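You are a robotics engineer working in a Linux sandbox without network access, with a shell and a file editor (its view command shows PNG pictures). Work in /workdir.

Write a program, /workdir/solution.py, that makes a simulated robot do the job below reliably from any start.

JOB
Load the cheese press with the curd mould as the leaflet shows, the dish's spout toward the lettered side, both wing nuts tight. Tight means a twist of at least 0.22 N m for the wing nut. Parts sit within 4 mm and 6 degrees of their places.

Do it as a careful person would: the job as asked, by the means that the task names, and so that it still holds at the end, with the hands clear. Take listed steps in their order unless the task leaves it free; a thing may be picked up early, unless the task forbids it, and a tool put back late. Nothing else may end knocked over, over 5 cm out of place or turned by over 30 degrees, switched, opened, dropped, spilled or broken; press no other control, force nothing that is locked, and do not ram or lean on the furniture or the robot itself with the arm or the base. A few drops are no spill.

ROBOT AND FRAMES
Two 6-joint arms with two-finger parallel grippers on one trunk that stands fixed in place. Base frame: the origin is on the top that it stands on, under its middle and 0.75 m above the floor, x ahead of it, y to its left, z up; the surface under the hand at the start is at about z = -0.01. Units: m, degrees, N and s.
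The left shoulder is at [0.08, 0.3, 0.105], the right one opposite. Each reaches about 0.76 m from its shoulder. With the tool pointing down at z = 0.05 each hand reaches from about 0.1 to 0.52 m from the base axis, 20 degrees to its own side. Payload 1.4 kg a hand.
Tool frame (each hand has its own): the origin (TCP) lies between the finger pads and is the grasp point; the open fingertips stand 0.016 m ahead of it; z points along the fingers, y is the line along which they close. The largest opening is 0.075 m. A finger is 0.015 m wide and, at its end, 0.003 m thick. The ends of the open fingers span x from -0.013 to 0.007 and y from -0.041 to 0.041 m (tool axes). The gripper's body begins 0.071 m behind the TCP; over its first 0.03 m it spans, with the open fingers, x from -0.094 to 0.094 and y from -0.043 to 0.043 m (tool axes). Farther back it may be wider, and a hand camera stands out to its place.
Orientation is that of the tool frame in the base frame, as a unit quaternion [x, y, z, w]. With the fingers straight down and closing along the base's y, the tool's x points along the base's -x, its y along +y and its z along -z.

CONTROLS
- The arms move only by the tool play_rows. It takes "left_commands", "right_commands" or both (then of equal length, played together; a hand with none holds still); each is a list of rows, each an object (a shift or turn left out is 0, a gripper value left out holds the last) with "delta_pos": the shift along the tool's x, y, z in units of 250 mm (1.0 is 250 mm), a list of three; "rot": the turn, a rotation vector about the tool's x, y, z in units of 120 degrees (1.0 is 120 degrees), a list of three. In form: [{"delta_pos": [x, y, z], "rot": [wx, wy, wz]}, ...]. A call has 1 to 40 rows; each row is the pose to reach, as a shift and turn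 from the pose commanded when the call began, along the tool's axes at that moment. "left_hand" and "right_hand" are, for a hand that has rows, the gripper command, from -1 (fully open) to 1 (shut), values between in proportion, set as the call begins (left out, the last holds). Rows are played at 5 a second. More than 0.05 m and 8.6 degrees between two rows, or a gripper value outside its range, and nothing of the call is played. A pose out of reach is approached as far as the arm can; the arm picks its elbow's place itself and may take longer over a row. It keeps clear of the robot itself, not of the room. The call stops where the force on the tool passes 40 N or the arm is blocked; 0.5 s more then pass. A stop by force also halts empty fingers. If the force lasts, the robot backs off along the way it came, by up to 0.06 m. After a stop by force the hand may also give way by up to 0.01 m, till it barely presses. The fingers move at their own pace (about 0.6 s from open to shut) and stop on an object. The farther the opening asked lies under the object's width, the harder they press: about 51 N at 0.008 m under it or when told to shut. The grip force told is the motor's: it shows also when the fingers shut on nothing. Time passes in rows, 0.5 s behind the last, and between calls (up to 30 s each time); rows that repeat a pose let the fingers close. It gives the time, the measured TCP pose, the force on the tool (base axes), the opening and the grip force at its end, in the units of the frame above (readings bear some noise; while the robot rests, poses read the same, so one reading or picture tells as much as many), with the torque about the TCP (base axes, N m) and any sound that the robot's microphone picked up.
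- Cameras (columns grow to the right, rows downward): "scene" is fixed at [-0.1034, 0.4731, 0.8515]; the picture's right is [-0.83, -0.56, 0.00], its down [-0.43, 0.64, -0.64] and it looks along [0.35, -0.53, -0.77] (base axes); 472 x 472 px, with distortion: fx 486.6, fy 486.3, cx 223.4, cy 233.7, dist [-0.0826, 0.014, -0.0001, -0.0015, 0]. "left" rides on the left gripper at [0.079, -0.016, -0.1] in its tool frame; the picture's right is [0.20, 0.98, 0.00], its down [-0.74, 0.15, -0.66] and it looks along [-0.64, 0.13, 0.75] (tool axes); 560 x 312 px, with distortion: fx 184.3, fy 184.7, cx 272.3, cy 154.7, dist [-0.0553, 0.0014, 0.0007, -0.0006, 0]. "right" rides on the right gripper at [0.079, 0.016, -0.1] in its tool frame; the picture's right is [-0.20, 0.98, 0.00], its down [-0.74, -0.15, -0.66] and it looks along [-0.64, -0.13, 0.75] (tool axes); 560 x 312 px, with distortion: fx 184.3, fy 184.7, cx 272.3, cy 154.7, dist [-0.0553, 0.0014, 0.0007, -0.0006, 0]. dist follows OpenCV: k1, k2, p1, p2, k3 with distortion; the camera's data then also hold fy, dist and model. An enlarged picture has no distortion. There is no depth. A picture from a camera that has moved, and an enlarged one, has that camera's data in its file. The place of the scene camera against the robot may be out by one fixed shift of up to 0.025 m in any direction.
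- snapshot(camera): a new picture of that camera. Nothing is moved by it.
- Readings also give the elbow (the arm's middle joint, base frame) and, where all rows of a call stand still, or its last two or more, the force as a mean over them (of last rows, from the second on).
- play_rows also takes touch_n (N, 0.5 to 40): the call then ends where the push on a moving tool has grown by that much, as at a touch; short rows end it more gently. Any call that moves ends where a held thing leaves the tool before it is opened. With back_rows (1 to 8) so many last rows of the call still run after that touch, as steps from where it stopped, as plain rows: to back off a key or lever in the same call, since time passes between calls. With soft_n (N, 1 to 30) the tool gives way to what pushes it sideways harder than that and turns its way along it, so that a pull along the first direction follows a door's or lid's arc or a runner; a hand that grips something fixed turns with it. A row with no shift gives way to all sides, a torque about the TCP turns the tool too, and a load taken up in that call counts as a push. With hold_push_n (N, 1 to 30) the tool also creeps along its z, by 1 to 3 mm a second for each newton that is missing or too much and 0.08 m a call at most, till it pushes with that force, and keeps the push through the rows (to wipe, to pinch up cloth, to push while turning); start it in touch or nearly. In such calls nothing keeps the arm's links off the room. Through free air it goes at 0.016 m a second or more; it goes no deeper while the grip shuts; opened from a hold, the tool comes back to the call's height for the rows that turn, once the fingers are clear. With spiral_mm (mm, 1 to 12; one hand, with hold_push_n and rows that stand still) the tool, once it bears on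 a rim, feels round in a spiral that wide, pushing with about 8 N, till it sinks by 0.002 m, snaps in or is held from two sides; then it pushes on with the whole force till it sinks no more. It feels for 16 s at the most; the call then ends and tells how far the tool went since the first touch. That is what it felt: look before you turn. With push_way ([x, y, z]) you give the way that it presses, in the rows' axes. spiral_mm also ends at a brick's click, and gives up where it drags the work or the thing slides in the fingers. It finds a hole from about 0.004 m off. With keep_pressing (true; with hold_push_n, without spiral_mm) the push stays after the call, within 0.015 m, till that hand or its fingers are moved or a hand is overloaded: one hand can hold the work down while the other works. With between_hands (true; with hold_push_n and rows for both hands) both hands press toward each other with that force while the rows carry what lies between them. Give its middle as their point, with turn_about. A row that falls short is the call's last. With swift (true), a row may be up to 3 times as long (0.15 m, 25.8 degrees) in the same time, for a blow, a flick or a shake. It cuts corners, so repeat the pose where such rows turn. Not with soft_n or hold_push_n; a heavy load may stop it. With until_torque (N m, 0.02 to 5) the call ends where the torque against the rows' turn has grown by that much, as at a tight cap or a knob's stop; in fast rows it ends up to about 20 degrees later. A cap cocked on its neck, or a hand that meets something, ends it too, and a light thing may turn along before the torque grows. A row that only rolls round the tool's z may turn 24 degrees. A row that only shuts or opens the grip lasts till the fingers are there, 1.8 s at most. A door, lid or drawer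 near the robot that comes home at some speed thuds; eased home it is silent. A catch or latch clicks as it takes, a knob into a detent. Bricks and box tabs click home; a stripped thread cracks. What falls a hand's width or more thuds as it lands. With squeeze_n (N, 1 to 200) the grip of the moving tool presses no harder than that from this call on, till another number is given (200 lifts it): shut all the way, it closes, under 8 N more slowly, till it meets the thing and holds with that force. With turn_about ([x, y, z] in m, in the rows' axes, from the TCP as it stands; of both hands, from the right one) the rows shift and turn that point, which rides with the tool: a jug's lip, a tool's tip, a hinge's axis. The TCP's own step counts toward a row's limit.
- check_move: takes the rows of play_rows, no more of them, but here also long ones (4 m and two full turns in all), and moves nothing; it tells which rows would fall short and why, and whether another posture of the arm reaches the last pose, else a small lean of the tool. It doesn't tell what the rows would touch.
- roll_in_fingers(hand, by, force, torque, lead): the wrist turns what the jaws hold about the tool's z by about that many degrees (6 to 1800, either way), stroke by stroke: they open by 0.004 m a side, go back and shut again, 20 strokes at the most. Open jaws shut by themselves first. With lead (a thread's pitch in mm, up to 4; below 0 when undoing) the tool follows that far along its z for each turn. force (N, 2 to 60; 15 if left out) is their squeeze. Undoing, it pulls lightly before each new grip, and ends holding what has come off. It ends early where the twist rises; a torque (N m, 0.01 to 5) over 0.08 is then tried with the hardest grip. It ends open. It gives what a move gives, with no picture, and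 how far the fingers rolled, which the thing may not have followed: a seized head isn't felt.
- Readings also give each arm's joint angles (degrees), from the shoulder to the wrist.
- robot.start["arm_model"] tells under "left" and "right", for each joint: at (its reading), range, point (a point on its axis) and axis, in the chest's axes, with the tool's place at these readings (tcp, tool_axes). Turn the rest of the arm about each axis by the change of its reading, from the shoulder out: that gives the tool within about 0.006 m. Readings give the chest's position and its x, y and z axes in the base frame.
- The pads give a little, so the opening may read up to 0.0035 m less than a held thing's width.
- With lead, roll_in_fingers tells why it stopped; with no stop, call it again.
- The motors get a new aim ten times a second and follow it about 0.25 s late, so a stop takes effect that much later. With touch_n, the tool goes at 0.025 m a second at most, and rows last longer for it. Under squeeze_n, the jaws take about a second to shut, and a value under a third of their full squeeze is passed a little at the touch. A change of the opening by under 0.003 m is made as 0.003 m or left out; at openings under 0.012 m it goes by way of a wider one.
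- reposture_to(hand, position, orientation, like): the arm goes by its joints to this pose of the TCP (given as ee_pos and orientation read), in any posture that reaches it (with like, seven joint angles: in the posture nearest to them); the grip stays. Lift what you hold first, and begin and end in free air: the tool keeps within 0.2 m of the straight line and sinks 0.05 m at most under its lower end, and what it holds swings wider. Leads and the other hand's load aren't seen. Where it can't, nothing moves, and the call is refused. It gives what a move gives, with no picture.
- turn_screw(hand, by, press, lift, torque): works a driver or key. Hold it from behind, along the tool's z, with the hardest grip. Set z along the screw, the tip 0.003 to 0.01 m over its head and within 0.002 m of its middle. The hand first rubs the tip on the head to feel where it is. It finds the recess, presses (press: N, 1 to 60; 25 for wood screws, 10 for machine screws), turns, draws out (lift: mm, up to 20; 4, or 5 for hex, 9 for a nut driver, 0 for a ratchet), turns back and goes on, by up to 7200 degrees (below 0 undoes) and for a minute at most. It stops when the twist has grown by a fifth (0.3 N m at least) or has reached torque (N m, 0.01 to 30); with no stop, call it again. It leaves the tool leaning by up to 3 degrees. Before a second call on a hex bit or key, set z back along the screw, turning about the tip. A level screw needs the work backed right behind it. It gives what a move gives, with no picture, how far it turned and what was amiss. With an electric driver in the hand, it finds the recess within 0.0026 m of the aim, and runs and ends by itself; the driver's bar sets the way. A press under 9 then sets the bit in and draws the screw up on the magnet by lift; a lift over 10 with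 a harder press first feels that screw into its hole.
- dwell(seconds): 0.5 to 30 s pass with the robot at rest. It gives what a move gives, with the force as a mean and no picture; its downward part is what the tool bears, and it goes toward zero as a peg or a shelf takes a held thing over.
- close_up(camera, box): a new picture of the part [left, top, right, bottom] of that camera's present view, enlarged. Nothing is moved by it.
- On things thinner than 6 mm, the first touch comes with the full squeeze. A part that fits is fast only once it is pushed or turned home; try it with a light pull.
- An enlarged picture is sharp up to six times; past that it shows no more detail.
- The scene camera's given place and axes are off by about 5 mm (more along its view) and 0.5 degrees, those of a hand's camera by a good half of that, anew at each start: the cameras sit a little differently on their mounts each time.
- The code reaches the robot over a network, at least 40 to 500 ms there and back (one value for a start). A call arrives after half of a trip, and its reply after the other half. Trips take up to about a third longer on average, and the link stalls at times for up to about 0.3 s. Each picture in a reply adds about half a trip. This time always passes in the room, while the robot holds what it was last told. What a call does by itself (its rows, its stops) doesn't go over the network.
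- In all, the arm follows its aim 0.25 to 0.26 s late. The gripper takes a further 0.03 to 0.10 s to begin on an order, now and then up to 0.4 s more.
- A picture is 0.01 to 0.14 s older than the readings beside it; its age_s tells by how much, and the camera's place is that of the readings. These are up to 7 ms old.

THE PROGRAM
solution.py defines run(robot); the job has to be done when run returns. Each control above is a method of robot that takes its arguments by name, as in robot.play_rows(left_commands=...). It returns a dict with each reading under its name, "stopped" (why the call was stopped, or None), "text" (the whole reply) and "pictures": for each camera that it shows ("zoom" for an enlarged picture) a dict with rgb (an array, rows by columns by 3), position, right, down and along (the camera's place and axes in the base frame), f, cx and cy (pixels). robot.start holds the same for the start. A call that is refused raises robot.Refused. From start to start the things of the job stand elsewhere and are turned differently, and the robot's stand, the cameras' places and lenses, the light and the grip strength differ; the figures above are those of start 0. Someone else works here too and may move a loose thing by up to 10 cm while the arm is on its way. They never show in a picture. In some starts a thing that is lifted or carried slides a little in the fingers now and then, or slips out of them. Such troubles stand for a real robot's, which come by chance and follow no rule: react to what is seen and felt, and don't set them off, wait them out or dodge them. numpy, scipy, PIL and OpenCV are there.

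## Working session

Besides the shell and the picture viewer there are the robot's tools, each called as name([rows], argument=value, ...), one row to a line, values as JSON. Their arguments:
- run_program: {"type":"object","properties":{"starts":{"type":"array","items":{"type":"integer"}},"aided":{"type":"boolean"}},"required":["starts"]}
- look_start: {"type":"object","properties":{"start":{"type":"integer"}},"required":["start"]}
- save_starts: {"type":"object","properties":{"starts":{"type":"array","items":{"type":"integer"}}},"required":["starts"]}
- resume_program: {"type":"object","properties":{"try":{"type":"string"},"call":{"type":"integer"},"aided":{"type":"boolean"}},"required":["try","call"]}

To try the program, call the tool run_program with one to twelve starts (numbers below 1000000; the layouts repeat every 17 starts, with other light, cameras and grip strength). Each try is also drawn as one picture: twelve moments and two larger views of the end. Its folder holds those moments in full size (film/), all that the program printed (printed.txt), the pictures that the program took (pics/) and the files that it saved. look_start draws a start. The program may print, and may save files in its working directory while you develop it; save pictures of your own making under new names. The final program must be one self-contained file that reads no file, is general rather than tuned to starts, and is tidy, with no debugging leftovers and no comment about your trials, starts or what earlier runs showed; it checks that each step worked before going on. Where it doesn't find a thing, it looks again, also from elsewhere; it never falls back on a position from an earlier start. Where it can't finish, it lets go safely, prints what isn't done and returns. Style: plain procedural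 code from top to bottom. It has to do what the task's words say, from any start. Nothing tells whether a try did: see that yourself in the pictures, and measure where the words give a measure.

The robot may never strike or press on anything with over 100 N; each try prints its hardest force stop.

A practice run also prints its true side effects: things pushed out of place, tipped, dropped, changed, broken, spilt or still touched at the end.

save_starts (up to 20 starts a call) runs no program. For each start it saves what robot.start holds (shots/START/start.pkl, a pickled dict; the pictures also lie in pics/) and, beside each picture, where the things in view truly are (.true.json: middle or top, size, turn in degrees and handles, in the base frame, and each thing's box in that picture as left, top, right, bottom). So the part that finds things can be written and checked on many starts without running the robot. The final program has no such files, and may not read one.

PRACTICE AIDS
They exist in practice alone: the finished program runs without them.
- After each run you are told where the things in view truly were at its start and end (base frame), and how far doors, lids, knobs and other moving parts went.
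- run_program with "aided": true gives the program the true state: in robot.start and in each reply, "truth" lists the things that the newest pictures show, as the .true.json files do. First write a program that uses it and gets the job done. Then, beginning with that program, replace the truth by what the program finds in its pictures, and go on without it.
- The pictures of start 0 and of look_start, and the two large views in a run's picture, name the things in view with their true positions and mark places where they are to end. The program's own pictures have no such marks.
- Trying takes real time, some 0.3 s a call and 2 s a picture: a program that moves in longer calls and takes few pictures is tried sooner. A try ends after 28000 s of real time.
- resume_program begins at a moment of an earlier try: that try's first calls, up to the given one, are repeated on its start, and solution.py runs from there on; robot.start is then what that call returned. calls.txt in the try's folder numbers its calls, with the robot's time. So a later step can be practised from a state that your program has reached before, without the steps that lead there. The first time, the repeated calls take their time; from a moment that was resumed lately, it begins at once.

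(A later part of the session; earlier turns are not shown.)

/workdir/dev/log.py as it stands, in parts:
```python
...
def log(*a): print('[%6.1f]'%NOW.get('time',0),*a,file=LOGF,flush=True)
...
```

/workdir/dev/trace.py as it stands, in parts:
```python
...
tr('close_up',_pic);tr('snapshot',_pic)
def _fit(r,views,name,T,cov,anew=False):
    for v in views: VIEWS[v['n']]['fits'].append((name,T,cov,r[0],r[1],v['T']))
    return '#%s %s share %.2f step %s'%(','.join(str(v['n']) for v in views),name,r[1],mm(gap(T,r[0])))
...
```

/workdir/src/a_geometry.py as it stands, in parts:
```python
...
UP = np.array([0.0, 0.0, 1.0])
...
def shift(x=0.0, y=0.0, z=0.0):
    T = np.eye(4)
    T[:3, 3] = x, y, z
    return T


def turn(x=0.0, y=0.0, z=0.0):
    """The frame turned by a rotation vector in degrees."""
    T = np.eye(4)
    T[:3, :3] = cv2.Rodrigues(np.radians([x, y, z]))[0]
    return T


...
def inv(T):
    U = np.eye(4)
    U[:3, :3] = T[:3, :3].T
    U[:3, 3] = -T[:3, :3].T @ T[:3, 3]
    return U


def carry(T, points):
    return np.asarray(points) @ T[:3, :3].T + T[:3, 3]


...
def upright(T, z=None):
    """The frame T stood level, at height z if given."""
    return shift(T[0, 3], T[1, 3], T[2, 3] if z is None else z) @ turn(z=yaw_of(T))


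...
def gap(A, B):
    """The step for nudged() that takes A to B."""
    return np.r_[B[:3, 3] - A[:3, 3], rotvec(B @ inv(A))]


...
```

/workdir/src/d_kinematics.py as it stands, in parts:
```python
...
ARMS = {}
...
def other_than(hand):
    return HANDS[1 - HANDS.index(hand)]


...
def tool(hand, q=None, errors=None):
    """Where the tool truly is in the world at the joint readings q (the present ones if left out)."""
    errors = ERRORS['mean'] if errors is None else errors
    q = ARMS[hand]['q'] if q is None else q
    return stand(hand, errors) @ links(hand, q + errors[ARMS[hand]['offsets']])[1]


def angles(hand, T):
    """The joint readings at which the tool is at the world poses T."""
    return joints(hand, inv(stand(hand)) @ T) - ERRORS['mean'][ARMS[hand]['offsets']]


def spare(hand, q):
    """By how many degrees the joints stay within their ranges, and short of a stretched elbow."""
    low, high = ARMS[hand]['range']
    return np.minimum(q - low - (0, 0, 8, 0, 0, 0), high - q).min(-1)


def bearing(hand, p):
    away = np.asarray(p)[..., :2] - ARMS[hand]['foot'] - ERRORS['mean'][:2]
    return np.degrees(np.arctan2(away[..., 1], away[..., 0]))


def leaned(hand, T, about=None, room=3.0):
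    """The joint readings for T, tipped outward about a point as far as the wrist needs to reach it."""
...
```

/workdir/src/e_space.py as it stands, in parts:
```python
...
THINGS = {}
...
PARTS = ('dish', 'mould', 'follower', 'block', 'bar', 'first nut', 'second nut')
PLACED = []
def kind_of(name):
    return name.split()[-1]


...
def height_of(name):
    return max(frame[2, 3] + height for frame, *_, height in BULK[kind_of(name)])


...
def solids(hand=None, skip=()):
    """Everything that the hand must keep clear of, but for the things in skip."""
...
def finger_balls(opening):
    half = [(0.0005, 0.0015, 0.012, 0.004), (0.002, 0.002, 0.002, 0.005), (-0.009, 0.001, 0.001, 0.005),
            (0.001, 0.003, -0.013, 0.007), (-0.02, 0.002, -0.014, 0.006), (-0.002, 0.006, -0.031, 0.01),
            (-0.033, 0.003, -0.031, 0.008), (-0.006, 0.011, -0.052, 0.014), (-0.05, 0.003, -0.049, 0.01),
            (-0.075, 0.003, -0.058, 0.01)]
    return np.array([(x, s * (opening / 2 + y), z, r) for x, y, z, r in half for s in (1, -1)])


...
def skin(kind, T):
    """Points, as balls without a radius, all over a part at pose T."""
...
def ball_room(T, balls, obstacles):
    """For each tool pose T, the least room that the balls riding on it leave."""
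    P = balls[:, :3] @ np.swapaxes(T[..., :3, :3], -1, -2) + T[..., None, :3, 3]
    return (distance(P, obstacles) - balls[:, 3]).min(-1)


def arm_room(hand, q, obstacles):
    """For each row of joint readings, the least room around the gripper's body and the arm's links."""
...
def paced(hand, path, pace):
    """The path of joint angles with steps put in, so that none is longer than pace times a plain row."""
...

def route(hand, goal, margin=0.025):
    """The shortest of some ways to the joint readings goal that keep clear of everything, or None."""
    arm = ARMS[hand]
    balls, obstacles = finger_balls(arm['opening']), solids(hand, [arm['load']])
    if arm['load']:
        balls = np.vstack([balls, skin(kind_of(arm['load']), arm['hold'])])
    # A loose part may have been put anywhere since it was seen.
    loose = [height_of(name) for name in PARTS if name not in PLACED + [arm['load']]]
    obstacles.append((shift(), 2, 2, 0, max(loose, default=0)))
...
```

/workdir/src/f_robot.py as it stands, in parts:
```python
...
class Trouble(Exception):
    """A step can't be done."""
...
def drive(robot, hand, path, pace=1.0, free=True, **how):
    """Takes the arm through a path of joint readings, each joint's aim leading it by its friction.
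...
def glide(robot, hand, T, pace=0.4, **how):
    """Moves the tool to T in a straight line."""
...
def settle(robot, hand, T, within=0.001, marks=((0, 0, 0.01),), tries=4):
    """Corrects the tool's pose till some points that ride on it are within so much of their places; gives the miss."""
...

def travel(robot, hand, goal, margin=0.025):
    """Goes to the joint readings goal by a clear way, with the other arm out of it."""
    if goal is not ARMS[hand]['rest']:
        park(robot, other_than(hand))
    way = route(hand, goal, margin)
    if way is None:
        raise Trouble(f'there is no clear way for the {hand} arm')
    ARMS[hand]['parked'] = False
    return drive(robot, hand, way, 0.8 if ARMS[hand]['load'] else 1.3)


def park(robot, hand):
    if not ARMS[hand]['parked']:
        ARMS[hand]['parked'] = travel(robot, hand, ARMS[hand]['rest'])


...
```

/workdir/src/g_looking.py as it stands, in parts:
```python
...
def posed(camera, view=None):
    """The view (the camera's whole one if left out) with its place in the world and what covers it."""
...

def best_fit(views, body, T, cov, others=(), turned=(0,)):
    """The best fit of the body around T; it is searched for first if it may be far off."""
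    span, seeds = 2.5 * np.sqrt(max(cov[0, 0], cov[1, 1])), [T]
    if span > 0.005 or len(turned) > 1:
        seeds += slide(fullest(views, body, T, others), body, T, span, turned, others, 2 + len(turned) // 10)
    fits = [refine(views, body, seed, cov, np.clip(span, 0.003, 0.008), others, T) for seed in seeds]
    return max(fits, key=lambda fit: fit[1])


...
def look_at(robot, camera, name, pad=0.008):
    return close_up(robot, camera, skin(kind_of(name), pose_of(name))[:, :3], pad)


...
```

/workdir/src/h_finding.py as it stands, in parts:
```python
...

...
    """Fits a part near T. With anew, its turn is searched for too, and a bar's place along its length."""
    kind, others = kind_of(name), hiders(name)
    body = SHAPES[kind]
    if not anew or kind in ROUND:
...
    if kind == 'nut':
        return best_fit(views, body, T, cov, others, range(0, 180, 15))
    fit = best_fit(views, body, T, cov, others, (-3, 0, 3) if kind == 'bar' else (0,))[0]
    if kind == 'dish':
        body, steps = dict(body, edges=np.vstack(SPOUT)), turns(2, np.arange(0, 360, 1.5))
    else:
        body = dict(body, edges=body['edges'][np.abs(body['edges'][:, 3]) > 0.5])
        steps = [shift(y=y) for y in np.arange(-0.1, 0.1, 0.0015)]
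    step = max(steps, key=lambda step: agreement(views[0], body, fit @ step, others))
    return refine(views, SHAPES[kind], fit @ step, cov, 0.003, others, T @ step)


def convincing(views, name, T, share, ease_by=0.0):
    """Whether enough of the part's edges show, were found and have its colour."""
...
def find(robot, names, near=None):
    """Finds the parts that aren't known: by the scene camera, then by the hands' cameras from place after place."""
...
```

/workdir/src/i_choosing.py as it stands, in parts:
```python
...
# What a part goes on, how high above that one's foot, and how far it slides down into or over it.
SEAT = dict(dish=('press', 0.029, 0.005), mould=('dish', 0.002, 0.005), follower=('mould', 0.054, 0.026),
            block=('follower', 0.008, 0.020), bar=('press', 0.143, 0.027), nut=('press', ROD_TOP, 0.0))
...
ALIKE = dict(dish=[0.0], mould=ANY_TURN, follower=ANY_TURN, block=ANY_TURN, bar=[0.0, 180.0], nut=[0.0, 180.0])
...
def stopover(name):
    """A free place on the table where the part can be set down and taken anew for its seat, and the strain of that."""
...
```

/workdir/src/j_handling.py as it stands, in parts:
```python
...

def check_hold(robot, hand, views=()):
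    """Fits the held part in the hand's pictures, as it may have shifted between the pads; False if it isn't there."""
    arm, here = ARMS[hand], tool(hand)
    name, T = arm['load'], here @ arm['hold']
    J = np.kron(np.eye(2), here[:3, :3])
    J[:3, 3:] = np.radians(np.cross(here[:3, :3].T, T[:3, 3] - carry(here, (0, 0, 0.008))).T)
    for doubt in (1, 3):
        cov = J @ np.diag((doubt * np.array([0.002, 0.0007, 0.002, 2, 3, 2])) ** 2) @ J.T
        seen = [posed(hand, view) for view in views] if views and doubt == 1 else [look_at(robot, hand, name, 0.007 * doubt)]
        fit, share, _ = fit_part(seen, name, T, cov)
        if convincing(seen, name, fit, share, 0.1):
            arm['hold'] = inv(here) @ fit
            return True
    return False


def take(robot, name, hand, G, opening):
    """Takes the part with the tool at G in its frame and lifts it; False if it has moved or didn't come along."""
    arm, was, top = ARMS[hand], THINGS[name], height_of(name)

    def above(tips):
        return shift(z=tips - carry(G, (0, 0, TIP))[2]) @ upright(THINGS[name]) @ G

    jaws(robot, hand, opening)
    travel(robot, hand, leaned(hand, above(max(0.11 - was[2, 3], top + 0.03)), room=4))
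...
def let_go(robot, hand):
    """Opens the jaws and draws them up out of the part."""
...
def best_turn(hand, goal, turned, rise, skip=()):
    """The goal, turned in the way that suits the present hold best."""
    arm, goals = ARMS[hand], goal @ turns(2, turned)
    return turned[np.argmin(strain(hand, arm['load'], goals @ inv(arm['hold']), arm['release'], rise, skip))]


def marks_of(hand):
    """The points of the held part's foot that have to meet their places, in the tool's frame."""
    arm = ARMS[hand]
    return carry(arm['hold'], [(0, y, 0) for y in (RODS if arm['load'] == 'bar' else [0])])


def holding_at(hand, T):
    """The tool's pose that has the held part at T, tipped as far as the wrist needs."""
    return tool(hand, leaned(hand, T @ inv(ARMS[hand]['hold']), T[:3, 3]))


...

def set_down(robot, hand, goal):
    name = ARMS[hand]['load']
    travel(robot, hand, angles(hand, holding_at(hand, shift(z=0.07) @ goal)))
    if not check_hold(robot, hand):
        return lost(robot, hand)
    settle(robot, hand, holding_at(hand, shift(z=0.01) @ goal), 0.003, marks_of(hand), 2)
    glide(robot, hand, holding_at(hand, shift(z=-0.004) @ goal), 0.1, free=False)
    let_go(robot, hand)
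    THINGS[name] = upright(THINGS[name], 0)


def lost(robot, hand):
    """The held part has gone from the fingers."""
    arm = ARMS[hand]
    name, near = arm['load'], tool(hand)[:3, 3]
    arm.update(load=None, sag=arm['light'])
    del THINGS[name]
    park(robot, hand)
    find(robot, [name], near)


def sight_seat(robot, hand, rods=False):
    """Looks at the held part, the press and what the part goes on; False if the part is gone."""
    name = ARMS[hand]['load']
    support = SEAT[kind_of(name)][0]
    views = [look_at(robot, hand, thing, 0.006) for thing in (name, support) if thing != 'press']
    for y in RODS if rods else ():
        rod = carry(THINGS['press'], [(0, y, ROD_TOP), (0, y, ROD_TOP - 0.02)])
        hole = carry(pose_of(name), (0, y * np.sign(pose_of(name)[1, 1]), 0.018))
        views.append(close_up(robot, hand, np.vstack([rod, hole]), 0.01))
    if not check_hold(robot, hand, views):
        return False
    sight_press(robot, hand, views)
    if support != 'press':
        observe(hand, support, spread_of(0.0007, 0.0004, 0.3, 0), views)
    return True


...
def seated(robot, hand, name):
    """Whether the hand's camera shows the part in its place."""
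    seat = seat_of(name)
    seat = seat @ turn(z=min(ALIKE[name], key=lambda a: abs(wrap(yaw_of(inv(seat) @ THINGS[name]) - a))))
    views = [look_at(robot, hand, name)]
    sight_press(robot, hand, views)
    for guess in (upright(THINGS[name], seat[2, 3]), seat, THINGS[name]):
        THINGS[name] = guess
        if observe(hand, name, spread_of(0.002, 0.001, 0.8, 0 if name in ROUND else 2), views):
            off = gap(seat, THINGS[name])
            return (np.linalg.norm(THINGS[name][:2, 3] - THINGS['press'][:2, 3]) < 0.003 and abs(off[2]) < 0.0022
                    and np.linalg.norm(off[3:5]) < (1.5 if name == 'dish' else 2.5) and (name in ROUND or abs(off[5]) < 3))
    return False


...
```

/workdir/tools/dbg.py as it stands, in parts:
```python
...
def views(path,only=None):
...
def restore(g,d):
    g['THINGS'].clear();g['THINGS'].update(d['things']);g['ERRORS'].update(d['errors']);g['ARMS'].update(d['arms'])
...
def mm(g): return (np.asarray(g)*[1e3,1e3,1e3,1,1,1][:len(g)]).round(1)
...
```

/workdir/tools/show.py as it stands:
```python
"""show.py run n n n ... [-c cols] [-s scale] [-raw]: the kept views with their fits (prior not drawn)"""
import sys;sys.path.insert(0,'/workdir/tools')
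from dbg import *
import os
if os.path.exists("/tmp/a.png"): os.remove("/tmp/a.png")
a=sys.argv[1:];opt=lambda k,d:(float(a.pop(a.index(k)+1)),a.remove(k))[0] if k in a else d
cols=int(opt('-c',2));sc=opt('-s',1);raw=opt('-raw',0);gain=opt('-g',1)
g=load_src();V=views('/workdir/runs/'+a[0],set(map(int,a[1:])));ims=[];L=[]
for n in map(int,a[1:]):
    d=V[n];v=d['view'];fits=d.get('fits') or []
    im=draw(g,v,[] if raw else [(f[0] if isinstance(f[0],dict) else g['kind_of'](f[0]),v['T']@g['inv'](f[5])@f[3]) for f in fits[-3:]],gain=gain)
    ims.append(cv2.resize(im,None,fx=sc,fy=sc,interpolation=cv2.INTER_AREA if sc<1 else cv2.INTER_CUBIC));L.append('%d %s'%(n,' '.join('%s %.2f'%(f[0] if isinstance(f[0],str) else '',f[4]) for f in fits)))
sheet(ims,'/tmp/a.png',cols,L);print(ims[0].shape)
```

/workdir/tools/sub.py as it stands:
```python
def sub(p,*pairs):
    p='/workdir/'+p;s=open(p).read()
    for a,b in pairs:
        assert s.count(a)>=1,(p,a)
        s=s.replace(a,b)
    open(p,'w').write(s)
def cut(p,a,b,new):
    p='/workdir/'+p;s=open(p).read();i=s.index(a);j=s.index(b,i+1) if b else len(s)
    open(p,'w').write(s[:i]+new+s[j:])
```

run_program(starts=[0,1,3,10], aided=true)

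```text
start 0: the program ran to its end; ended at 397 s after 183 calls; force stops 0; side effects: curd dish is still touched; picture: runs/016_start0/film.png
truly, at the start (base frame, m): whey dish middle [0.312, 0.274, 0.0], turned -94.0 degrees; curd mould middle [0.341, 0.089, 0.03], turned -20.0 degrees; follower plate middle [0.294, -0.221, 0.004], turned -179.0 degrees; pressure block middle [0.182, -0.227, 0.015], turned 88.0 degrees; press bar middle [0.294, -0.397, -0.001], turned -66.0 degrees; wing nut middle [0.372, -0.166, 0.002], turned 91.0 degrees; wing nut middle [0.414, -0.288, 0.002], turned 56.0 degrees; cheese press leaflet middle [0.563, -0.078, 0.123], turned -85.0 degrees
truly, at the end (base frame, m): whey dish middle [-0.138, 0.588, 0.193], turned 50.0 degrees; curd mould middle [0.34, 0.089, 0.03], turned -20.0 degrees; follower plate middle [0.294, -0.221, 0.004], turned -179.0 degrees; pressure block middle [0.182, -0.227, 0.015], turned 88.0 degrees; press bar middle [0.294, -0.397, -0.001], turned -66.0 degrees; wing nut middle [0.372, -0.166, 0.002], turned 91.0 degrees; wing nut middle [0.414, -0.288, 0.002], turned 56.0 degrees

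start 1: the program ran to its end; ended at 699 s after 278 calls; force stops 0; side effects: none; picture: runs/016_start1/film.png
truly, at the start (base frame, m): whey dish middle [0.192, 0.458, 0.009], turned 132.0 degrees; curd mould middle [0.208, 0.275, 0.039], turned 108.0 degrees; follower plate middle [0.412, 0.059, 0.013], turned 13.0 degrees; pressure block middle [0.138, -0.126, 0.024], turned -136.0 degrees; press bar middle [0.431, -0.197, 0.008], turned 6.0 degrees; wing nut middle [0.443, 0.232, 0.011], turned -82.0 degrees; wing nut middle [0.606, -0.011, 0.011], turned -149.0 degrees; cheese press leaflet middle [0.653, 0.266, 0.132], turned -97.0 degrees
truly, at the end (base frame, m): whey dish middle [0.315, 0.252, 0.037], turned -93.0 degrees; curd mould middle [0.329, 0.252, 0.07], turned 72.0 degrees; follower plate middle [0.329, 0.251, 0.098], turned 20.0 degrees; pressure block middle [0.329, 0.251, 0.117], turned -59.0 degrees; press bar middle [0.33, 0.252, 0.151], turned -94.0 degrees; wing nut middle [0.443, 0.232, 0.011], turned -82.0 degrees; wing nut middle [0.606, -0.011, 0.011], turned -149.0 degrees; cheese press leaflet middle [0.653, 0.266, 0.132], turned -97.0 degrees

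start 3: the program ran to its end; ended at 450 s after 190 calls; force stops 0; side effects: none; picture: runs/016_start3/film.png
truly, at the start (base frame, m): whey dish middle [0.345, 0.063, 0.008], turned -79.0 degrees; curd mould middle [0.397, -0.259, 0.038], turned -1.0 degrees; follower plate middle [0.423, -0.554, 0.012], turned -107.0 degrees; pressure block middle [0.381, -0.451, 0.023], turned 60.0 degrees; press bar middle [0.029, -0.546, 0.007], turned -89.0 degrees; wing nut middle [0.367, -0.7, 0.01], turned 50.0 degrees; wing nut middle [0.182, -0.682, 0.01], turned 103.0 degrees
truly, at the end (base frame, m): whey dish middle [0.253, -0.287, 0.036], turned -90.0 degrees; curd mould middle [0.269, -0.288, 0.069], turned 107.0 degrees; follower plate middle [0.27, -0.287, 0.097], turned -106.0 degrees; pressure block middle [0.27, -0.287, 0.116], turned 132.0 degrees; press bar middle [0.27, -0.288, 0.15], turned 90.0 degrees; wing nut middle [0.367, -0.7, 0.01], turned 50.0 degrees; wing nut middle [0.182, -0.682, 0.01], turned 103.0 degrees; cheese press leaflet middle [0.627, -0.33, 0.131], turned -90.0 degrees

start 10: the program ran to its end; ended at 742 s after 301 calls; force stops 0; side effects: none; picture: runs/016_start10/film.png
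truly, at the start (base frame, m): whey dish middle [0.211, 0.182, 0.003], turned 31.0 degrees; curd mould middle [0.435, 0.044, 0.033], turned 29.0 degrees; follower plate middle [0.094, -0.158, 0.007], turned -70.0 degrees; pressure block middle [0.201, -0.037, 0.018], turned -2.0 degrees; press bar middle [0.329, -0.345, 0.002], turned -83.0 degrees; wing nut middle [0.158, -0.314, 0.005], turned 110.0 degrees; wing nut middle [0.479, -0.12, 0.005], turned 137.0 degrees; cheese press leaflet middle [0.661, -0.038, 0.126], turned -98.0 degrees
truly, at the end (base frame, m): whey dish middle [0.283, -0.045, 0.031], turned -82.0 degrees; curd mould middle [0.297, -0.042, 0.064], turned 5.0 degrees; follower plate middle [0.298, -0.042, 0.092], turned 48.0 degrees; pressure block middle [0.299, -0.042, 0.111], turned 94.0 degrees; press bar middle [0.298, -0.043, 0.145], turned 86.0 degrees; wing nut middle [0.158, -0.314, 0.005], turned 110.0 degrees; wing nut middle [0.479, -0.12, 0.005], turned 137.0 degrees; cheese press leaflet middle [0.661, -0.038, 0.126], turned -98.0 degrees
solution.py:1305: RuntimeWarning: invalid value encountered in multiply
  legs = [np.minimum(leg, np.roll(leg, len(turned) // 2)) if kind not in ROUND else 0 * leg + leg.min() for leg in legs]
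```

```bash
cd /workdir; cat > tools/brief.sh <<'EOF'
#!/bin/sh
# brief.sh run-number [pattern]
for d in /workdir/runs/$1_*; do echo "== $(basename $d)"; grep -E "${2:-best_grip|take |sink|stir|seated|stopover|lost|STOP|SOUND|steady|CHECK|Error|Trouble}" $d/log.txt | uniq | cut -c1-${3:-130}; done
EOF
chmod +x tools/brief.sh; tools/brief.sh 016 "take |sink|stir|seated|stopover|lost|STOP|SOUND|steady|CHECK|Error|Trouble"
```

```text
== 016_start0
[  63.9] take dish True
    return lost(robot, hand)
  File "solution.py", line 1455, in lost
    raise Trouble(f'the {missing()[0]} is nowhere to be seen')
<run_path>.Trouble: the dish is nowhere to be seen
== 016_start1
[  24.9] stopover mould 0.5 [150. 120.   0.] y20.0 t0.0
[  67.5] take mould True
[ 109.8] take dish True
[ 168.5] sink True lifted 1.4 of 5
[ 172.3] seated dish False [('whey dish', [0.314, 0.251, 0.037], -93.0)]
[ 172.3] stopover dish 7.0 [150. 540.   0.] y-15.0 t0.0
[ 220.8] take dish True
[ 255.7] sink True lifted 0.9 of 5
[ 259.6] seated dish True [('whey dish', [0.315, 0.251, 0.037], -94.0)]
[ 279.1] take mould True
[ 307.6] sink True lifted 0.0 of 5
[ 312.0] seated mould True [('curd mould', [0.33, 0.251, 0.07], 72.0)]
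[ 360.1] take follower True
[ 434.1] sink True lifted 20.8 of 26
[ 444.9] seated follower True [('follower plate', [0.329, 0.252, 0.098], 20.0)]
[ 486.4] take block True
[ 520.2] sink True lifted 14.6 of 20
[ 531.1] seated block True [('pressure block', [0.33, 0.25, 0.117], -59.0)]
[ 531.1] CHECKPOINT block call 219
[ 531.1] stopover bar 4.5 [150.   0.   0.] y165.0 t0.0
[ 572.2] take bar True
[ 631.9] take bar True
[ 687.0] sink True lifted 22.6 of 27
[ 698.1] seated bar True [('press bar', [0.33, 0.252, 0.151], -94.0)]
[ 698.1] CHECKPOINT bar call 278
== 016_start10
[  24.3] stopover block 1.3 [150.   0.   0.] y0.0 t0.0
[  80.7] take block True
[ 148.9] take dish True
[ 219.9]  stir [ 1.3 -0.5  5.6 -0.7 -0.3 -0.2] F[ 2. -4. -0.]
[ 219.9] sink True lifted 1.6 of 5
[ 223.3] seated dish True [('whey dish', [0.285, -0.043, 0.031], -94.0)]
[ 258.0] take mould True
[ 326.2] sink True lifted -0.7 of 5
[ 330.4] seated mould True [('curd mould', [0.298, -0.043, 0.064], 4.0)]
[ 374.3] take follower True
[ 402.5] sink True lifted 18.7 of 26
[ 413.1] seated follower True [('follower plate', [0.298, -0.043, 0.092], 47.0)]
[ 436.6] take block True
[ 472.1] sink True lifted 13.5 of 20
[ 483.0] seated block True [('pressure block', [0.3, -0.043, 0.111], 94.0)]
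[ 483.0] CHECKPOINT block call 190
[ 506.9] take bar True
[ 625.1]   note STOP stopped in row 15 (right hand): the held thing left the tool; the commanded pose is now the measured one | ti
[ 626.1]   steady stopped in row 15 (right hand): the held thing left the tool; the commanded pose is now the measured one
[ 643.9] lost 
[ 687.9] take bar True
[ 730.9] sink True lifted 21.5 of 27
[ 741.4] seated bar True [('press bar', [0.298, -0.043, 0.145], 86.0)]
[ 741.4] CHECKPOINT bar call 301
== 016_start3
[  78.9] take dish True
[ 129.2] sink True lifted 0.9 of 5
[ 133.5] seated dish True [('whey dish', [0.255, -0.288, 0.036], -89.0)]
[ 141.2] take mould False
[ 162.0] take mould True
[ 208.6] sink True lifted 0.2 of 5
[ 213.0] seated mould True [('curd mould', [0.269, -0.288, 0.069], 107.0)]
[ 244.3] take follower True
[ 279.7] sink True lifted 20.8 of 26
[ 291.2] seated follower True [('follower plate', [0.27, -0.287, 0.097], -106.0)]
[ 323.8] take block True
[ 354.6] sink True lifted 13.4 of 20
[ 366.3] seated block True [('pressure block', [0.27, -0.287, 0.116], 132.0)]
[ 366.3] CHECKPOINT block call 155
[ 390.6] take bar True
[ 436.7] sink True lifted 22.0 of 27
[ 448.6] seated bar True [('press bar', [0.27, -0.288, 0.15], 90.0)]
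[ 448.6] CHECKPOINT bar call 190
```

```bash
cd /workdir; grep -n -A24 "take dish" runs/016_start0/log.txt | cut -c1-120 | head -26; echo; grep -B12 "seated dish False" runs/016_start1/log.txt | cut -c1-120; echo; sed -n '/take bar/,/lost/p' runs/016_start10/log.txt | grep -v -E "sight_press|fit_part" | head -42 | cut -c1-120
```

```text
42:[  63.9] take dish True
43-[  69.2] travel left True q[46. 17. 96. 71. 87. 26.] miss [ 71.   57.1  16.9  12.8 -15.8  -7.5]
44-[  73.1] glide left True miss [ 66.5  66.5  20.9  16.5 -15.2  -6.4] F[21. 17. 12.]
45-[  73.1]  fit_part #14 dish share 0.18 step [-0.1 -1.   0.5  0.1  0.4 -0.7]
46-[  73.1]  fit_part #15 dish share 0.28 step [ -9.8  -6.2   9.6 -11.9  11.2   2. ]
47-[  73.1] check_hold False part [71.2 77.8 62. ] y173.5 t22.4
48-[  86.6]  travel left True q[-130.   11.   68.   81.   90.   -0.] miss [ 0.6 -1.8 -2.7 -1.  -0.5  0.2]
49-[  86.6]   fit_part #17 dish share 0.02 step [-0.1  0.2 -0.1  0.   0.  24.9]
50-[  86.6]  identify scene dish no
51-[  86.6]   fit_part #18 dish share 0.04 step [ -2.    1.1  -0.3  -0.    0.  -54.3]
52-[  86.6]  identify scene dish no
53-[  86.6]   fit_part #19 dish share 0.05 step [  9.2   4.6  -0.5  -0.    0.  -97. ]
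54-[  86.6]  identify scene dish no
55-[  99.7]  travel left True q[ -3.  -4. 118.  71.  56.  92.] miss [-0.1  2.5 -5.4  1.1  0.7 -0.1]
56-[  99.7]   fit_part #21 dish share 0.05 step [ -2.2   0.8  -0.6   0.    0.  -71.6]
57-[  99.7]  identify scene dish no
58-[  99.7]   fit_part #22 dish share 0.01 step [-0.1  0.2 -0.1 -0.   0.  24.5]
59-[  99.7]  identify scene dish no
60-[  99.7]   fit_part #23 dish share 0.05 step [  9.2   4.6  -0.5  -0.    0.  -72.5]
61-[  99.7]  identify scene dish no
62-[  99.7]   fit_part #25 dish share 0.13 step [  2.7   1.5   9.8   0.5  -1.2 -66.1]
63-[  99.7]  identify left dish no
64-[  99.7]   fit_part #26 dish share 0.07 step [  -0.2   -7.6    3.5    0.5   -1.2 -172.9]
65-[  99.7]  identify left dish no
66-[  99.7]   fit_part #27 dish share 0.05 step [   7.7    0.1   -6.5    1.7   -1.2 -105.9]

[ 162.3]  fit_part #25 dish share 0.56 step [ 0.  0.  0.  0. -0.  0.]
[ 162.3] check_hold True part [ 0.4 -0.3 37. ] y179.9 t0.4
[ 162.3]  best_fit #26,25 press share 0.60 step [-0.   0.6  0.1  0.  -0.   0.1]
[ 162.3] sight_press True [-0.5 -0.1  0.  -1.  -1.8  4. ]
[ 168.5]  ease left miss [ 0.9  0.4  4.  -0.2 -0.6 -0.1] F[ 1. -1. -0.]
[ 168.5] sink True lifted 1.4 of 5
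[ 170.1] jaws left 0.016 -> 0.0156 0N call 69
[ 172.3] glide left True miss [ 0.4 -0.2 -1.7  0.3  0.6 -0.1] F[-0.  1. -2.]
[ 172.3]   best_fit #28,27 press share 0.59 step [ 0.1 -0.9  0.9 -0.2 -0.1 -0.1]
[ 172.3]  sight_press True [-0.5  0.1  0.1 -1.1 -1.7  4. ]
[ 172.3]   fit_part #27 dish share 0.56 step [-2.5 -0.2 -2.5  0.4  0.1  1.2]
[ 172.3]  observe dish True [-1.3  0.1 26.8] y-178.9 t0.3
[ 172.3] seated dish False [('whey dish', [0.314, 0.251, 0.037], -93.0)]

[ 506.9] take bar True
[ 520.2] travel right True q[ 40.  15.  67.  85.  80. -45.] miss [-1.8 -1.4 -4.4 -0.8  0.9  0.1]
[ 521.4] glide right True miss [-1.5 -1.4 -0.1 -0.2  0.1  0.1] F[-4. -4. -5.]
[ 521.4] check_hold True part [ 28.8  -1.2 194.1] y-178.8 t1.1
[ 521.4]  best_fit #78,77 press share 0.44 step [-3.2  2.  -0.1  0.3  0.5 -0.2]
[ 521.4]  best_fit #78,77 press share 0.43 step [-0.  -0.  -0.3 -0.   0.1 -0.1]
[ 524.1] glide right True miss [ 2.1 -0.9 -3.9 -0.4  0.  -0.2] F[4. 3. 2.]
[ 524.1] check_hold False part [ 34.3  -0.9 173.8] y179.8 t0.4
[ 540.8]  travel right True q[-130.   11.   68.   81.   90.   -0.] miss [ 0.3  4.6 -3.7  1.3 -1.  -0.1]
[ 540.8]  identify scene bar no
[ 540.8]  identify scene bar no
[ 540.8]  identify scene bar no
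[ 564.3]  travel right True q[  59.    7.   88.   80.  110. -105.] miss [ 16.4 -13.7  14.6  -3.6  -6.2  -1.5]
[ 564.3]  identify scene bar no
[ 564.3]  identify scene bar no
[ 564.3]  identify scene bar no
[ 564.3]  identify right bar no
[ 564.3]  identify right bar no
[ 564.3]  identify right bar no
[ 591.3]  travel right True q[-130.   11.   68.   81.   90.   -0.] miss [ 1.8 -0.1 -1.7  0.1 -1.   0.5]
[ 602.4]  travel left True q[  6. -25. 132.  77.  59.  79.] miss [-0.5  1.   0.1  0.3 -0.8 -0. ]
[ 602.4]  identify scene bar no
[ 602.4]  identify scene bar no
[ 602.4]  identify scene bar no
[ 602.4]  identify left bar no
[ 602.4]  identify left bar no
[ 602.4]  identify left bar no
[ 620.7]  travel left True q[-130.   11.   68.   81.   90.   -0.] miss [ 0.7 -1.   2.7  0.6  0.3 -0.3]
[ 625.1]   note STOP stopped in row 15 (right hand): the held thing left the tool; the commanded pose is now the measure
[ 626.1]   steady stopped in row 15 (right hand): the held thing left the tool; the commanded pose is now the measured o
[ 626.1]  travel right False q[  1. -23. 131.  80.  62.  75.] miss [-115.7 -326.9   84.8  -43.9  -10.7  -38.5]
[ 626.1]  identify scene bar no
[ 626.1]  identify scene bar no
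[ 626.1]  identify scene bar no
[ 626.1]  identify right bar no
[ 626.1]  identify right bar no
[ 626.1]  identify right bar no
[ 637.3]  travel right True q[-130.   11.   68.   81.   90.   -0.] miss [-1.4 -3.   3.2 -1.3  0.5  0. ]
[ 643.9]  travel left True q[-76.   2. 119.  80.  55.  51.] miss [ 7.9 -2.9  6.5  0.5 -0.7 -0.3]
[ 643.9]  identify scene bar no
[ 643.9]  identify scene bar no
[ 643.9]  identify scene bar [ 169.7 -500.3    0. ] y-43.9 t0.0
```

```bash
cd /workdir && grep -B4 "check_hold False" runs/016_start10/log.txt | cut -c1-120; grep -E "bar share" runs/016_start[13]/log.txt | cut -c23-130 | grep ","; python3 tools/show.py 016_start10 77 78 79 80 81 82 -c 3 -s 0.8
```

```text
[ 521.4] sight_press True [ 0.1 -0.1 -0.3  0.2 -0.6 -1.3]
[ 524.1] glide right True miss [ 2.1 -0.9 -3.9 -0.4  0.  -0.2] F[4. 3. 2.]
[ 524.1]  fit_part #79,80,81 bar share 0.53 step [ 0.5  0.   1.4  0.6  0.  -0.4]
[ 524.1]  fit_part #82 bar share 0.56 step [-0.6  0.4  1.2  0.8 -0.6  0.6]
[ 524.1] check_hold False part [ 34.3  -0.9 173.8] y179.8 t0.4
t:[ 650.7]  fit_part #101,102,103 bar share 0.65 step [-0.1  0.2  1.   0.7 -0.3 -0. ]
t:[ 410.6]  fit_part #76,77,78 bar share 0.82 step [-0.1  0.7 -0.  -0.1 -0.1 -0.1]
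(250, 448, 3)
```

View /tmp/a.png

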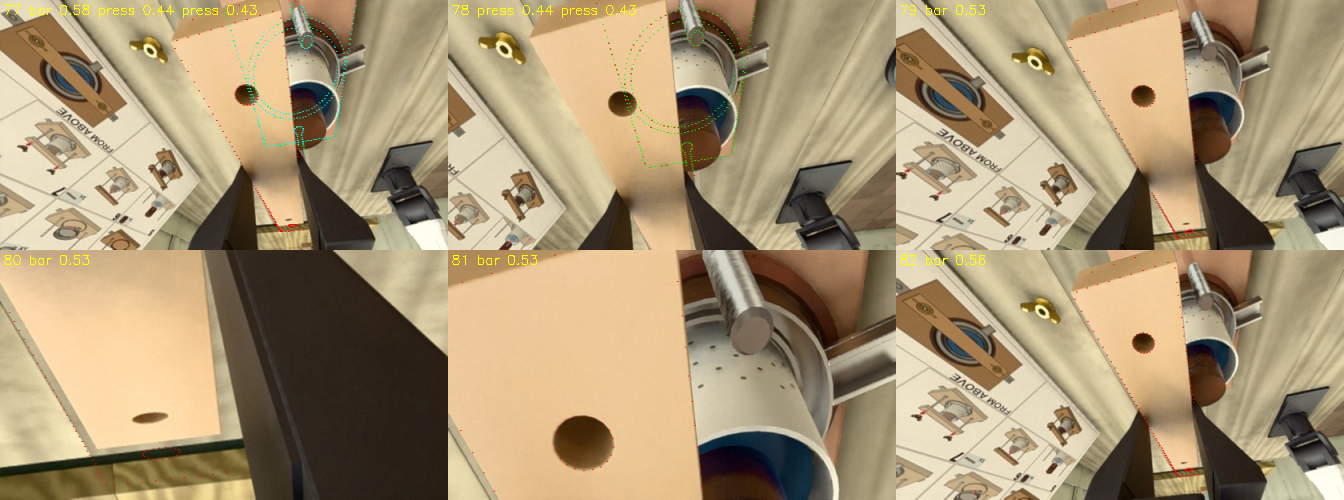

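```bash
cd /workdir && cat > /tmp/t4.py <<'EOF'
import sys;sys.path.insert(0,'/workdir/tools')
from ev_plan import *
V=views('runs/016_start0',{13,14});restore(g,V[13]);h='left';arm=ARMS[h]
goal=np.array([46.,17,96,71,87,26]);w=route(h,goal)
ob=solids(h,['dish'])
for q in [arm['q'],*w,V[14]['arms'][h]['q']]:
    q=q[None];print(mm(tool(h,q)[0,:3,3]),mm([ball_room(tool(h,q),finger_balls(.004),ob)[0],ball_room(tool(h,q),skin('dish',arm['hold']),ob)[0],arm_room(h,q,ob)[0]]))
print(mm(carry(THINGS['press'],(0,.095,.17))),mm(carry(inv(tool(h,V[14]['arms'][h]['q']))@THINGS['press'],(0,.095,.17))))
EOF
python3 /tmp/t4.py | awk 'NR%2==1 || NR>28'
```

```text
[341.5 311.2  62.4] [ 46.4  37.  112.5]
[343.1 311.3  92.2] [ 76.2  66.8 107.3]
[341.5 311.2 122.4] [106.4  94.3  99.7]
[340.6 274.2 118.3] [102.2  57.3  91.8]
[335.9 237.5 114.1] [98.1 21.2 86.3]
[327.2 201.4 109.9] [84.2  4.1 83.8]
[314.8 166.5 105.8] [51.2 -0.2 84.4]
[298.7 133.  101.5] [25.9 -4.5 57.6]
[279.1 101.5  97.3] [16.2 -8.5 32.2]
[256.2  72.3  93.1] [24.5 11.1 24.4]
[230.4  45.6  88.8] [28.4 28.5 23.3]
[210.2  89.3 170. ] [ 53.6 -34.2 -89.8]
```

```bash
cd /workdir && python3 - <<'EOF'
import sys;sys.path.insert(0,'/workdir/tools')
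from sub import *
cut('src/e_space.py','def route',None,'''def ways_to(hand, goal):
    """Some paths to the joint readings goal: straight, over the top at several heights, and bowed in or out."""
    def displaced(q, height, outward=0.0):
        T = tool(hand, q)
        way = turn(z=bearing(hand, T[:3, 3]))[:3, 0]
        return leaned(hand, shift(*(outward * way + max(height - T[2, 3], 0) * UP)) @ T)

    start = ARMS[hand]['q']
    ways, up, down = [[start, goal]], [start], [goal]
    for height in np.arange(min(tool(hand, q)[2, 3] for q in (start, goal)) + 0.025, 0.36, 0.025):
        up = up + [displaced(start, height)] * int(height > tool(hand, start)[2, 3])
        down = [displaced(goal, height)] * int(height > tool(hand, goal)[2, 3]) + down
        ways += [up + [goal], [start] + down, up + down]
        for outward in (-0.14, -0.07, 0.07):
            bow = [displaced(up[-1] + (down[0] - up[-1]) * share, height, outward) for share in (0.2, 0.8)]
            ways += [up + bow + down, [start] + bow + [goal], up + bow + [goal], [start] + bow + down]
    return [paced(hand, np.array(way), 0.6) for way in ways if spare(hand, np.array(way)[1:-1]).min(initial=9) > 2]


def route(hand, goal, margin=0.028):
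    """The shortest way to the joint readings goal that keeps clear of everything, or None."""
    arm = ARMS[hand]
    balls, obstacles = finger_balls(arm['opening']), solids(hand, [arm['load']])
    if arm['load']:
        balls = np.vstack([balls, skin(kind_of(arm['load']), arm['hold'])])
    # A loose part may have been put anywhere since it was seen, so the way keeps above them all if it can.
    clutter = [(shift(), 2, 2, 0, max([0] + [height_of(name) for name in PARTS if name not in PLACED + [arm['load']]]))]

    def need(room, slope, most):
        return np.minimum(np.minimum(room[0] + slope, room[-1] + slope[-1] - slope) - 0.002, most)

    best, least = None, 0.5
    for way in sorted(ways_to(hand, goal), key=len):
        T = tool(hand, way)
        room = np.minimum(ball_room(T, balls, obstacles), arm_room(hand, way, obstacles))
        wanted = need(room, 0.002 * np.arange(len(way)), margin)
        height = ball_room(T, balls, clutter)
        gone = np.r_[0, np.cumsum(np.linalg.norm(np.diff(T[:, :2, 3], axis=0), axis=1))]
        short = max(np.max((wanted - room) / np.maximum(wanted, 0.005)), np.max(need(height, 0.6 * gone, 0.015) - height) / 0.2)
        if short < least:
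            best, least = way[1:], short
        if short < 0.02:
            break
    return best


''')
cut('src/f_robot.py','def travel','def park','''def travel(robot, hand, goal):
    """Goes to the joint readings goal by a clear way, with the other arm out of it; False if it was held up."""
    arm = ARMS[hand]
    if goal is not arm['rest']:
        park(robot, other_than(hand))
    way, sag = route(hand, goal), arm['sag'].copy()
    if way is None:
        raise Trouble(f'there is no clear way for the {hand} arm')
    arm['parked'] = False
    start = arm['q']
    there = drive(robot, hand, way, 0.8 if arm['load'] else 1.2)
    if there and np.linalg.norm(gap(tool(hand), tool(hand, goal))[:3]) > 0.035:
        arm['sag'] = sag
        passed = np.vstack([start, way[:np.argmin(np.linalg.norm(way - arm['q'], axis=1))]])
        drive(robot, hand, passed[::-1][:5], 0.6, free=False)
        return False
    return there


''')
sub('src/g_looking.py',('''def best_fit(views, body, T, cov, others=(), turned=(0,)):
    """The best fit of the body around T; it is searched for first if it may be far off."""
    span, seeds = 2.5 * np.sqrt(max(cov[0, 0], cov[1, 1])), [T]
''','''def best_fit(views, body, T, cov, others=(), turned=(0,), guesses=()):
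    """The best fit of the body around T; it is searched for first if it may be far off."""
    span, seeds = 2.5 * np.sqrt(max(cov[0, 0], cov[1, 1])), [T, *guesses]
'''))
sub('src/h_finding.py',("def fit_part(views, name, T, cov, anew=False):","def fit_part(views, name, T, cov, anew=False, guesses=()):"),("return best_fit(views, body, T, cov, others)\n","return best_fit(views, body, T, cov, others, guesses=guesses)\n"))
sub('dev/trace.py',("def _fit(r,views,name,T,cov,anew=False)","def _fit(r,views,name,T,cov,*a,**k)"))
cut('src/j_handling.py','def check_hold','def take','''def gripping(hand):
    return ARMS[hand]['opening'] > 0.002


def check_hold(robot, hand, views=()):
    """Fits the held part in the hand's pictures, as it may have shifted between the pads; False if that fails."""
    arm, here = ARMS[hand], tool(hand)
    name, T = arm['load'], here @ arm['hold']
    pads = here @ shift(z=0.008)
    J = np.kron(np.eye(2), here[:3, :3])
    J[:3, 3:] = np.radians(np.cross(here[:3, :3].T, T[:3, 3] - pads[:3, 3]).T)
    for doubt in (1, 2.5, 5) if gripping(hand) else ():
        cov = J @ np.diag((doubt * np.array([0.002, 0.0005, 0.002, 1.5, 3, 1.5])) ** 2) @ J.T
        guesses = [pads @ shift(z=0.002 * doubt * out) @ turn(y=2.5 * doubt * tip) @ inv(pads) @ T
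                   for out, tip in ((0, 1), (0, -1), (1, 0), (1, 1), (1, -1))]
        seen = [posed(hand, view) for view in views] if views and doubt == 1 else [look_at(robot, hand, name, 0.006 * doubt)]
        fit, share, _ = fit_part(seen, name, T, cov, guesses=guesses)
        if convincing(seen, name, fit, share, 0.1):
            arm['hold'] = inv(here) @ fit
            return True
    return False


''')
cut('src/j_handling.py','def set_down','def sight_seat','''def set_down(robot, hand, goal):
    """Lowers the held part to the table at goal."""
    arm = ARMS[hand]
    name = arm['load']
    travel(robot, hand, angles(hand, holding_at(hand, shift(z=0.07) @ goal)))
    if not check_hold(robot, hand) and not gripping(hand):
        return lost(robot, hand)
    settle(robot, hand, holding_at(hand, shift(z=0.012) @ goal), 0.004, marks_of(hand), 1)
    glide(robot, hand, holding_at(hand, shift(z=-0.004) @ goal), 0.1, free=False)
    let_go(robot, hand)
    THINGS[name] = upright(THINGS[name], 0)


def lost(robot, hand):
    """The held part doesn't show: if the jaws still hold it, it goes back where it was, else it is searched for."""
    arm = ARMS[hand]
    name, near = arm['load'], tool(hand)[:3, 3]
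    if gripping(hand):
        goal = THINGS[name] if THINGS[name][2, 3] < 0.01 else stopover(name)[1]
        return set_down(robot, hand, goal @ turn(z=best_turn(hand, goal, ALIKE[kind_of(name)], 0.03)))
    arm.update(load=None, sag=arm['light'])
    del THINGS[name]
    park(robot, hand)
    find(robot, [name], near)


''')
sub('src/i_choosing.py',("dish=('press', 0.029, 0.005), mould=('dish', 0.002, 0.005)","dish=('press', 0.0285, 0.0055), mould=('dish', 0.0025, 0.005)"),("else 0 * leg + leg.min() for","else np.full_like(leg, leg.min()) for"))
sub('src/j_handling.py',("and abs(off[2]) < 0.0022","and off[2] < 0.0025"))
EOF
python3 - <<'EOF'
s=open('/tmp/t4.py').read().replace("w=route(h,goal)","t0=time.time();w=route(h,goal);print(time.time()-t0)")
open('/tmp/t4.py','w').write(s)
EOF
python3 /tmp/t4.py | awk 'NR%3==1'
```

```text
0.44820356369018555
[363.1 296.3  81.8] [ 65.8  56.7 114.1]
[389.3 270.8 110.3] [ 94.3  54.7 100.3]
[407.3 242.9 137.5] [92.9 44.7 81.3]
[395.9 189.  137.5] [67.2 30.2 66.9]
[377.6 137.  137.5] [53.6 29.8 64.6]
[352.7  87.8 137.5] [41.4 30.1 70.7]
[321.6  42.3 137.5] [41.5 31.6 56.2]
[275.8  40.5 139.1] [47.3 36.8 61.6]
[230.4  45.6 137.4] [31.2 30.6 44.2]
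[230.6  45.4 100.6] [28.7 30.4 24.4]
[210.2  89.3 170. ] [ 53.6 -34.2 -89.8]
```

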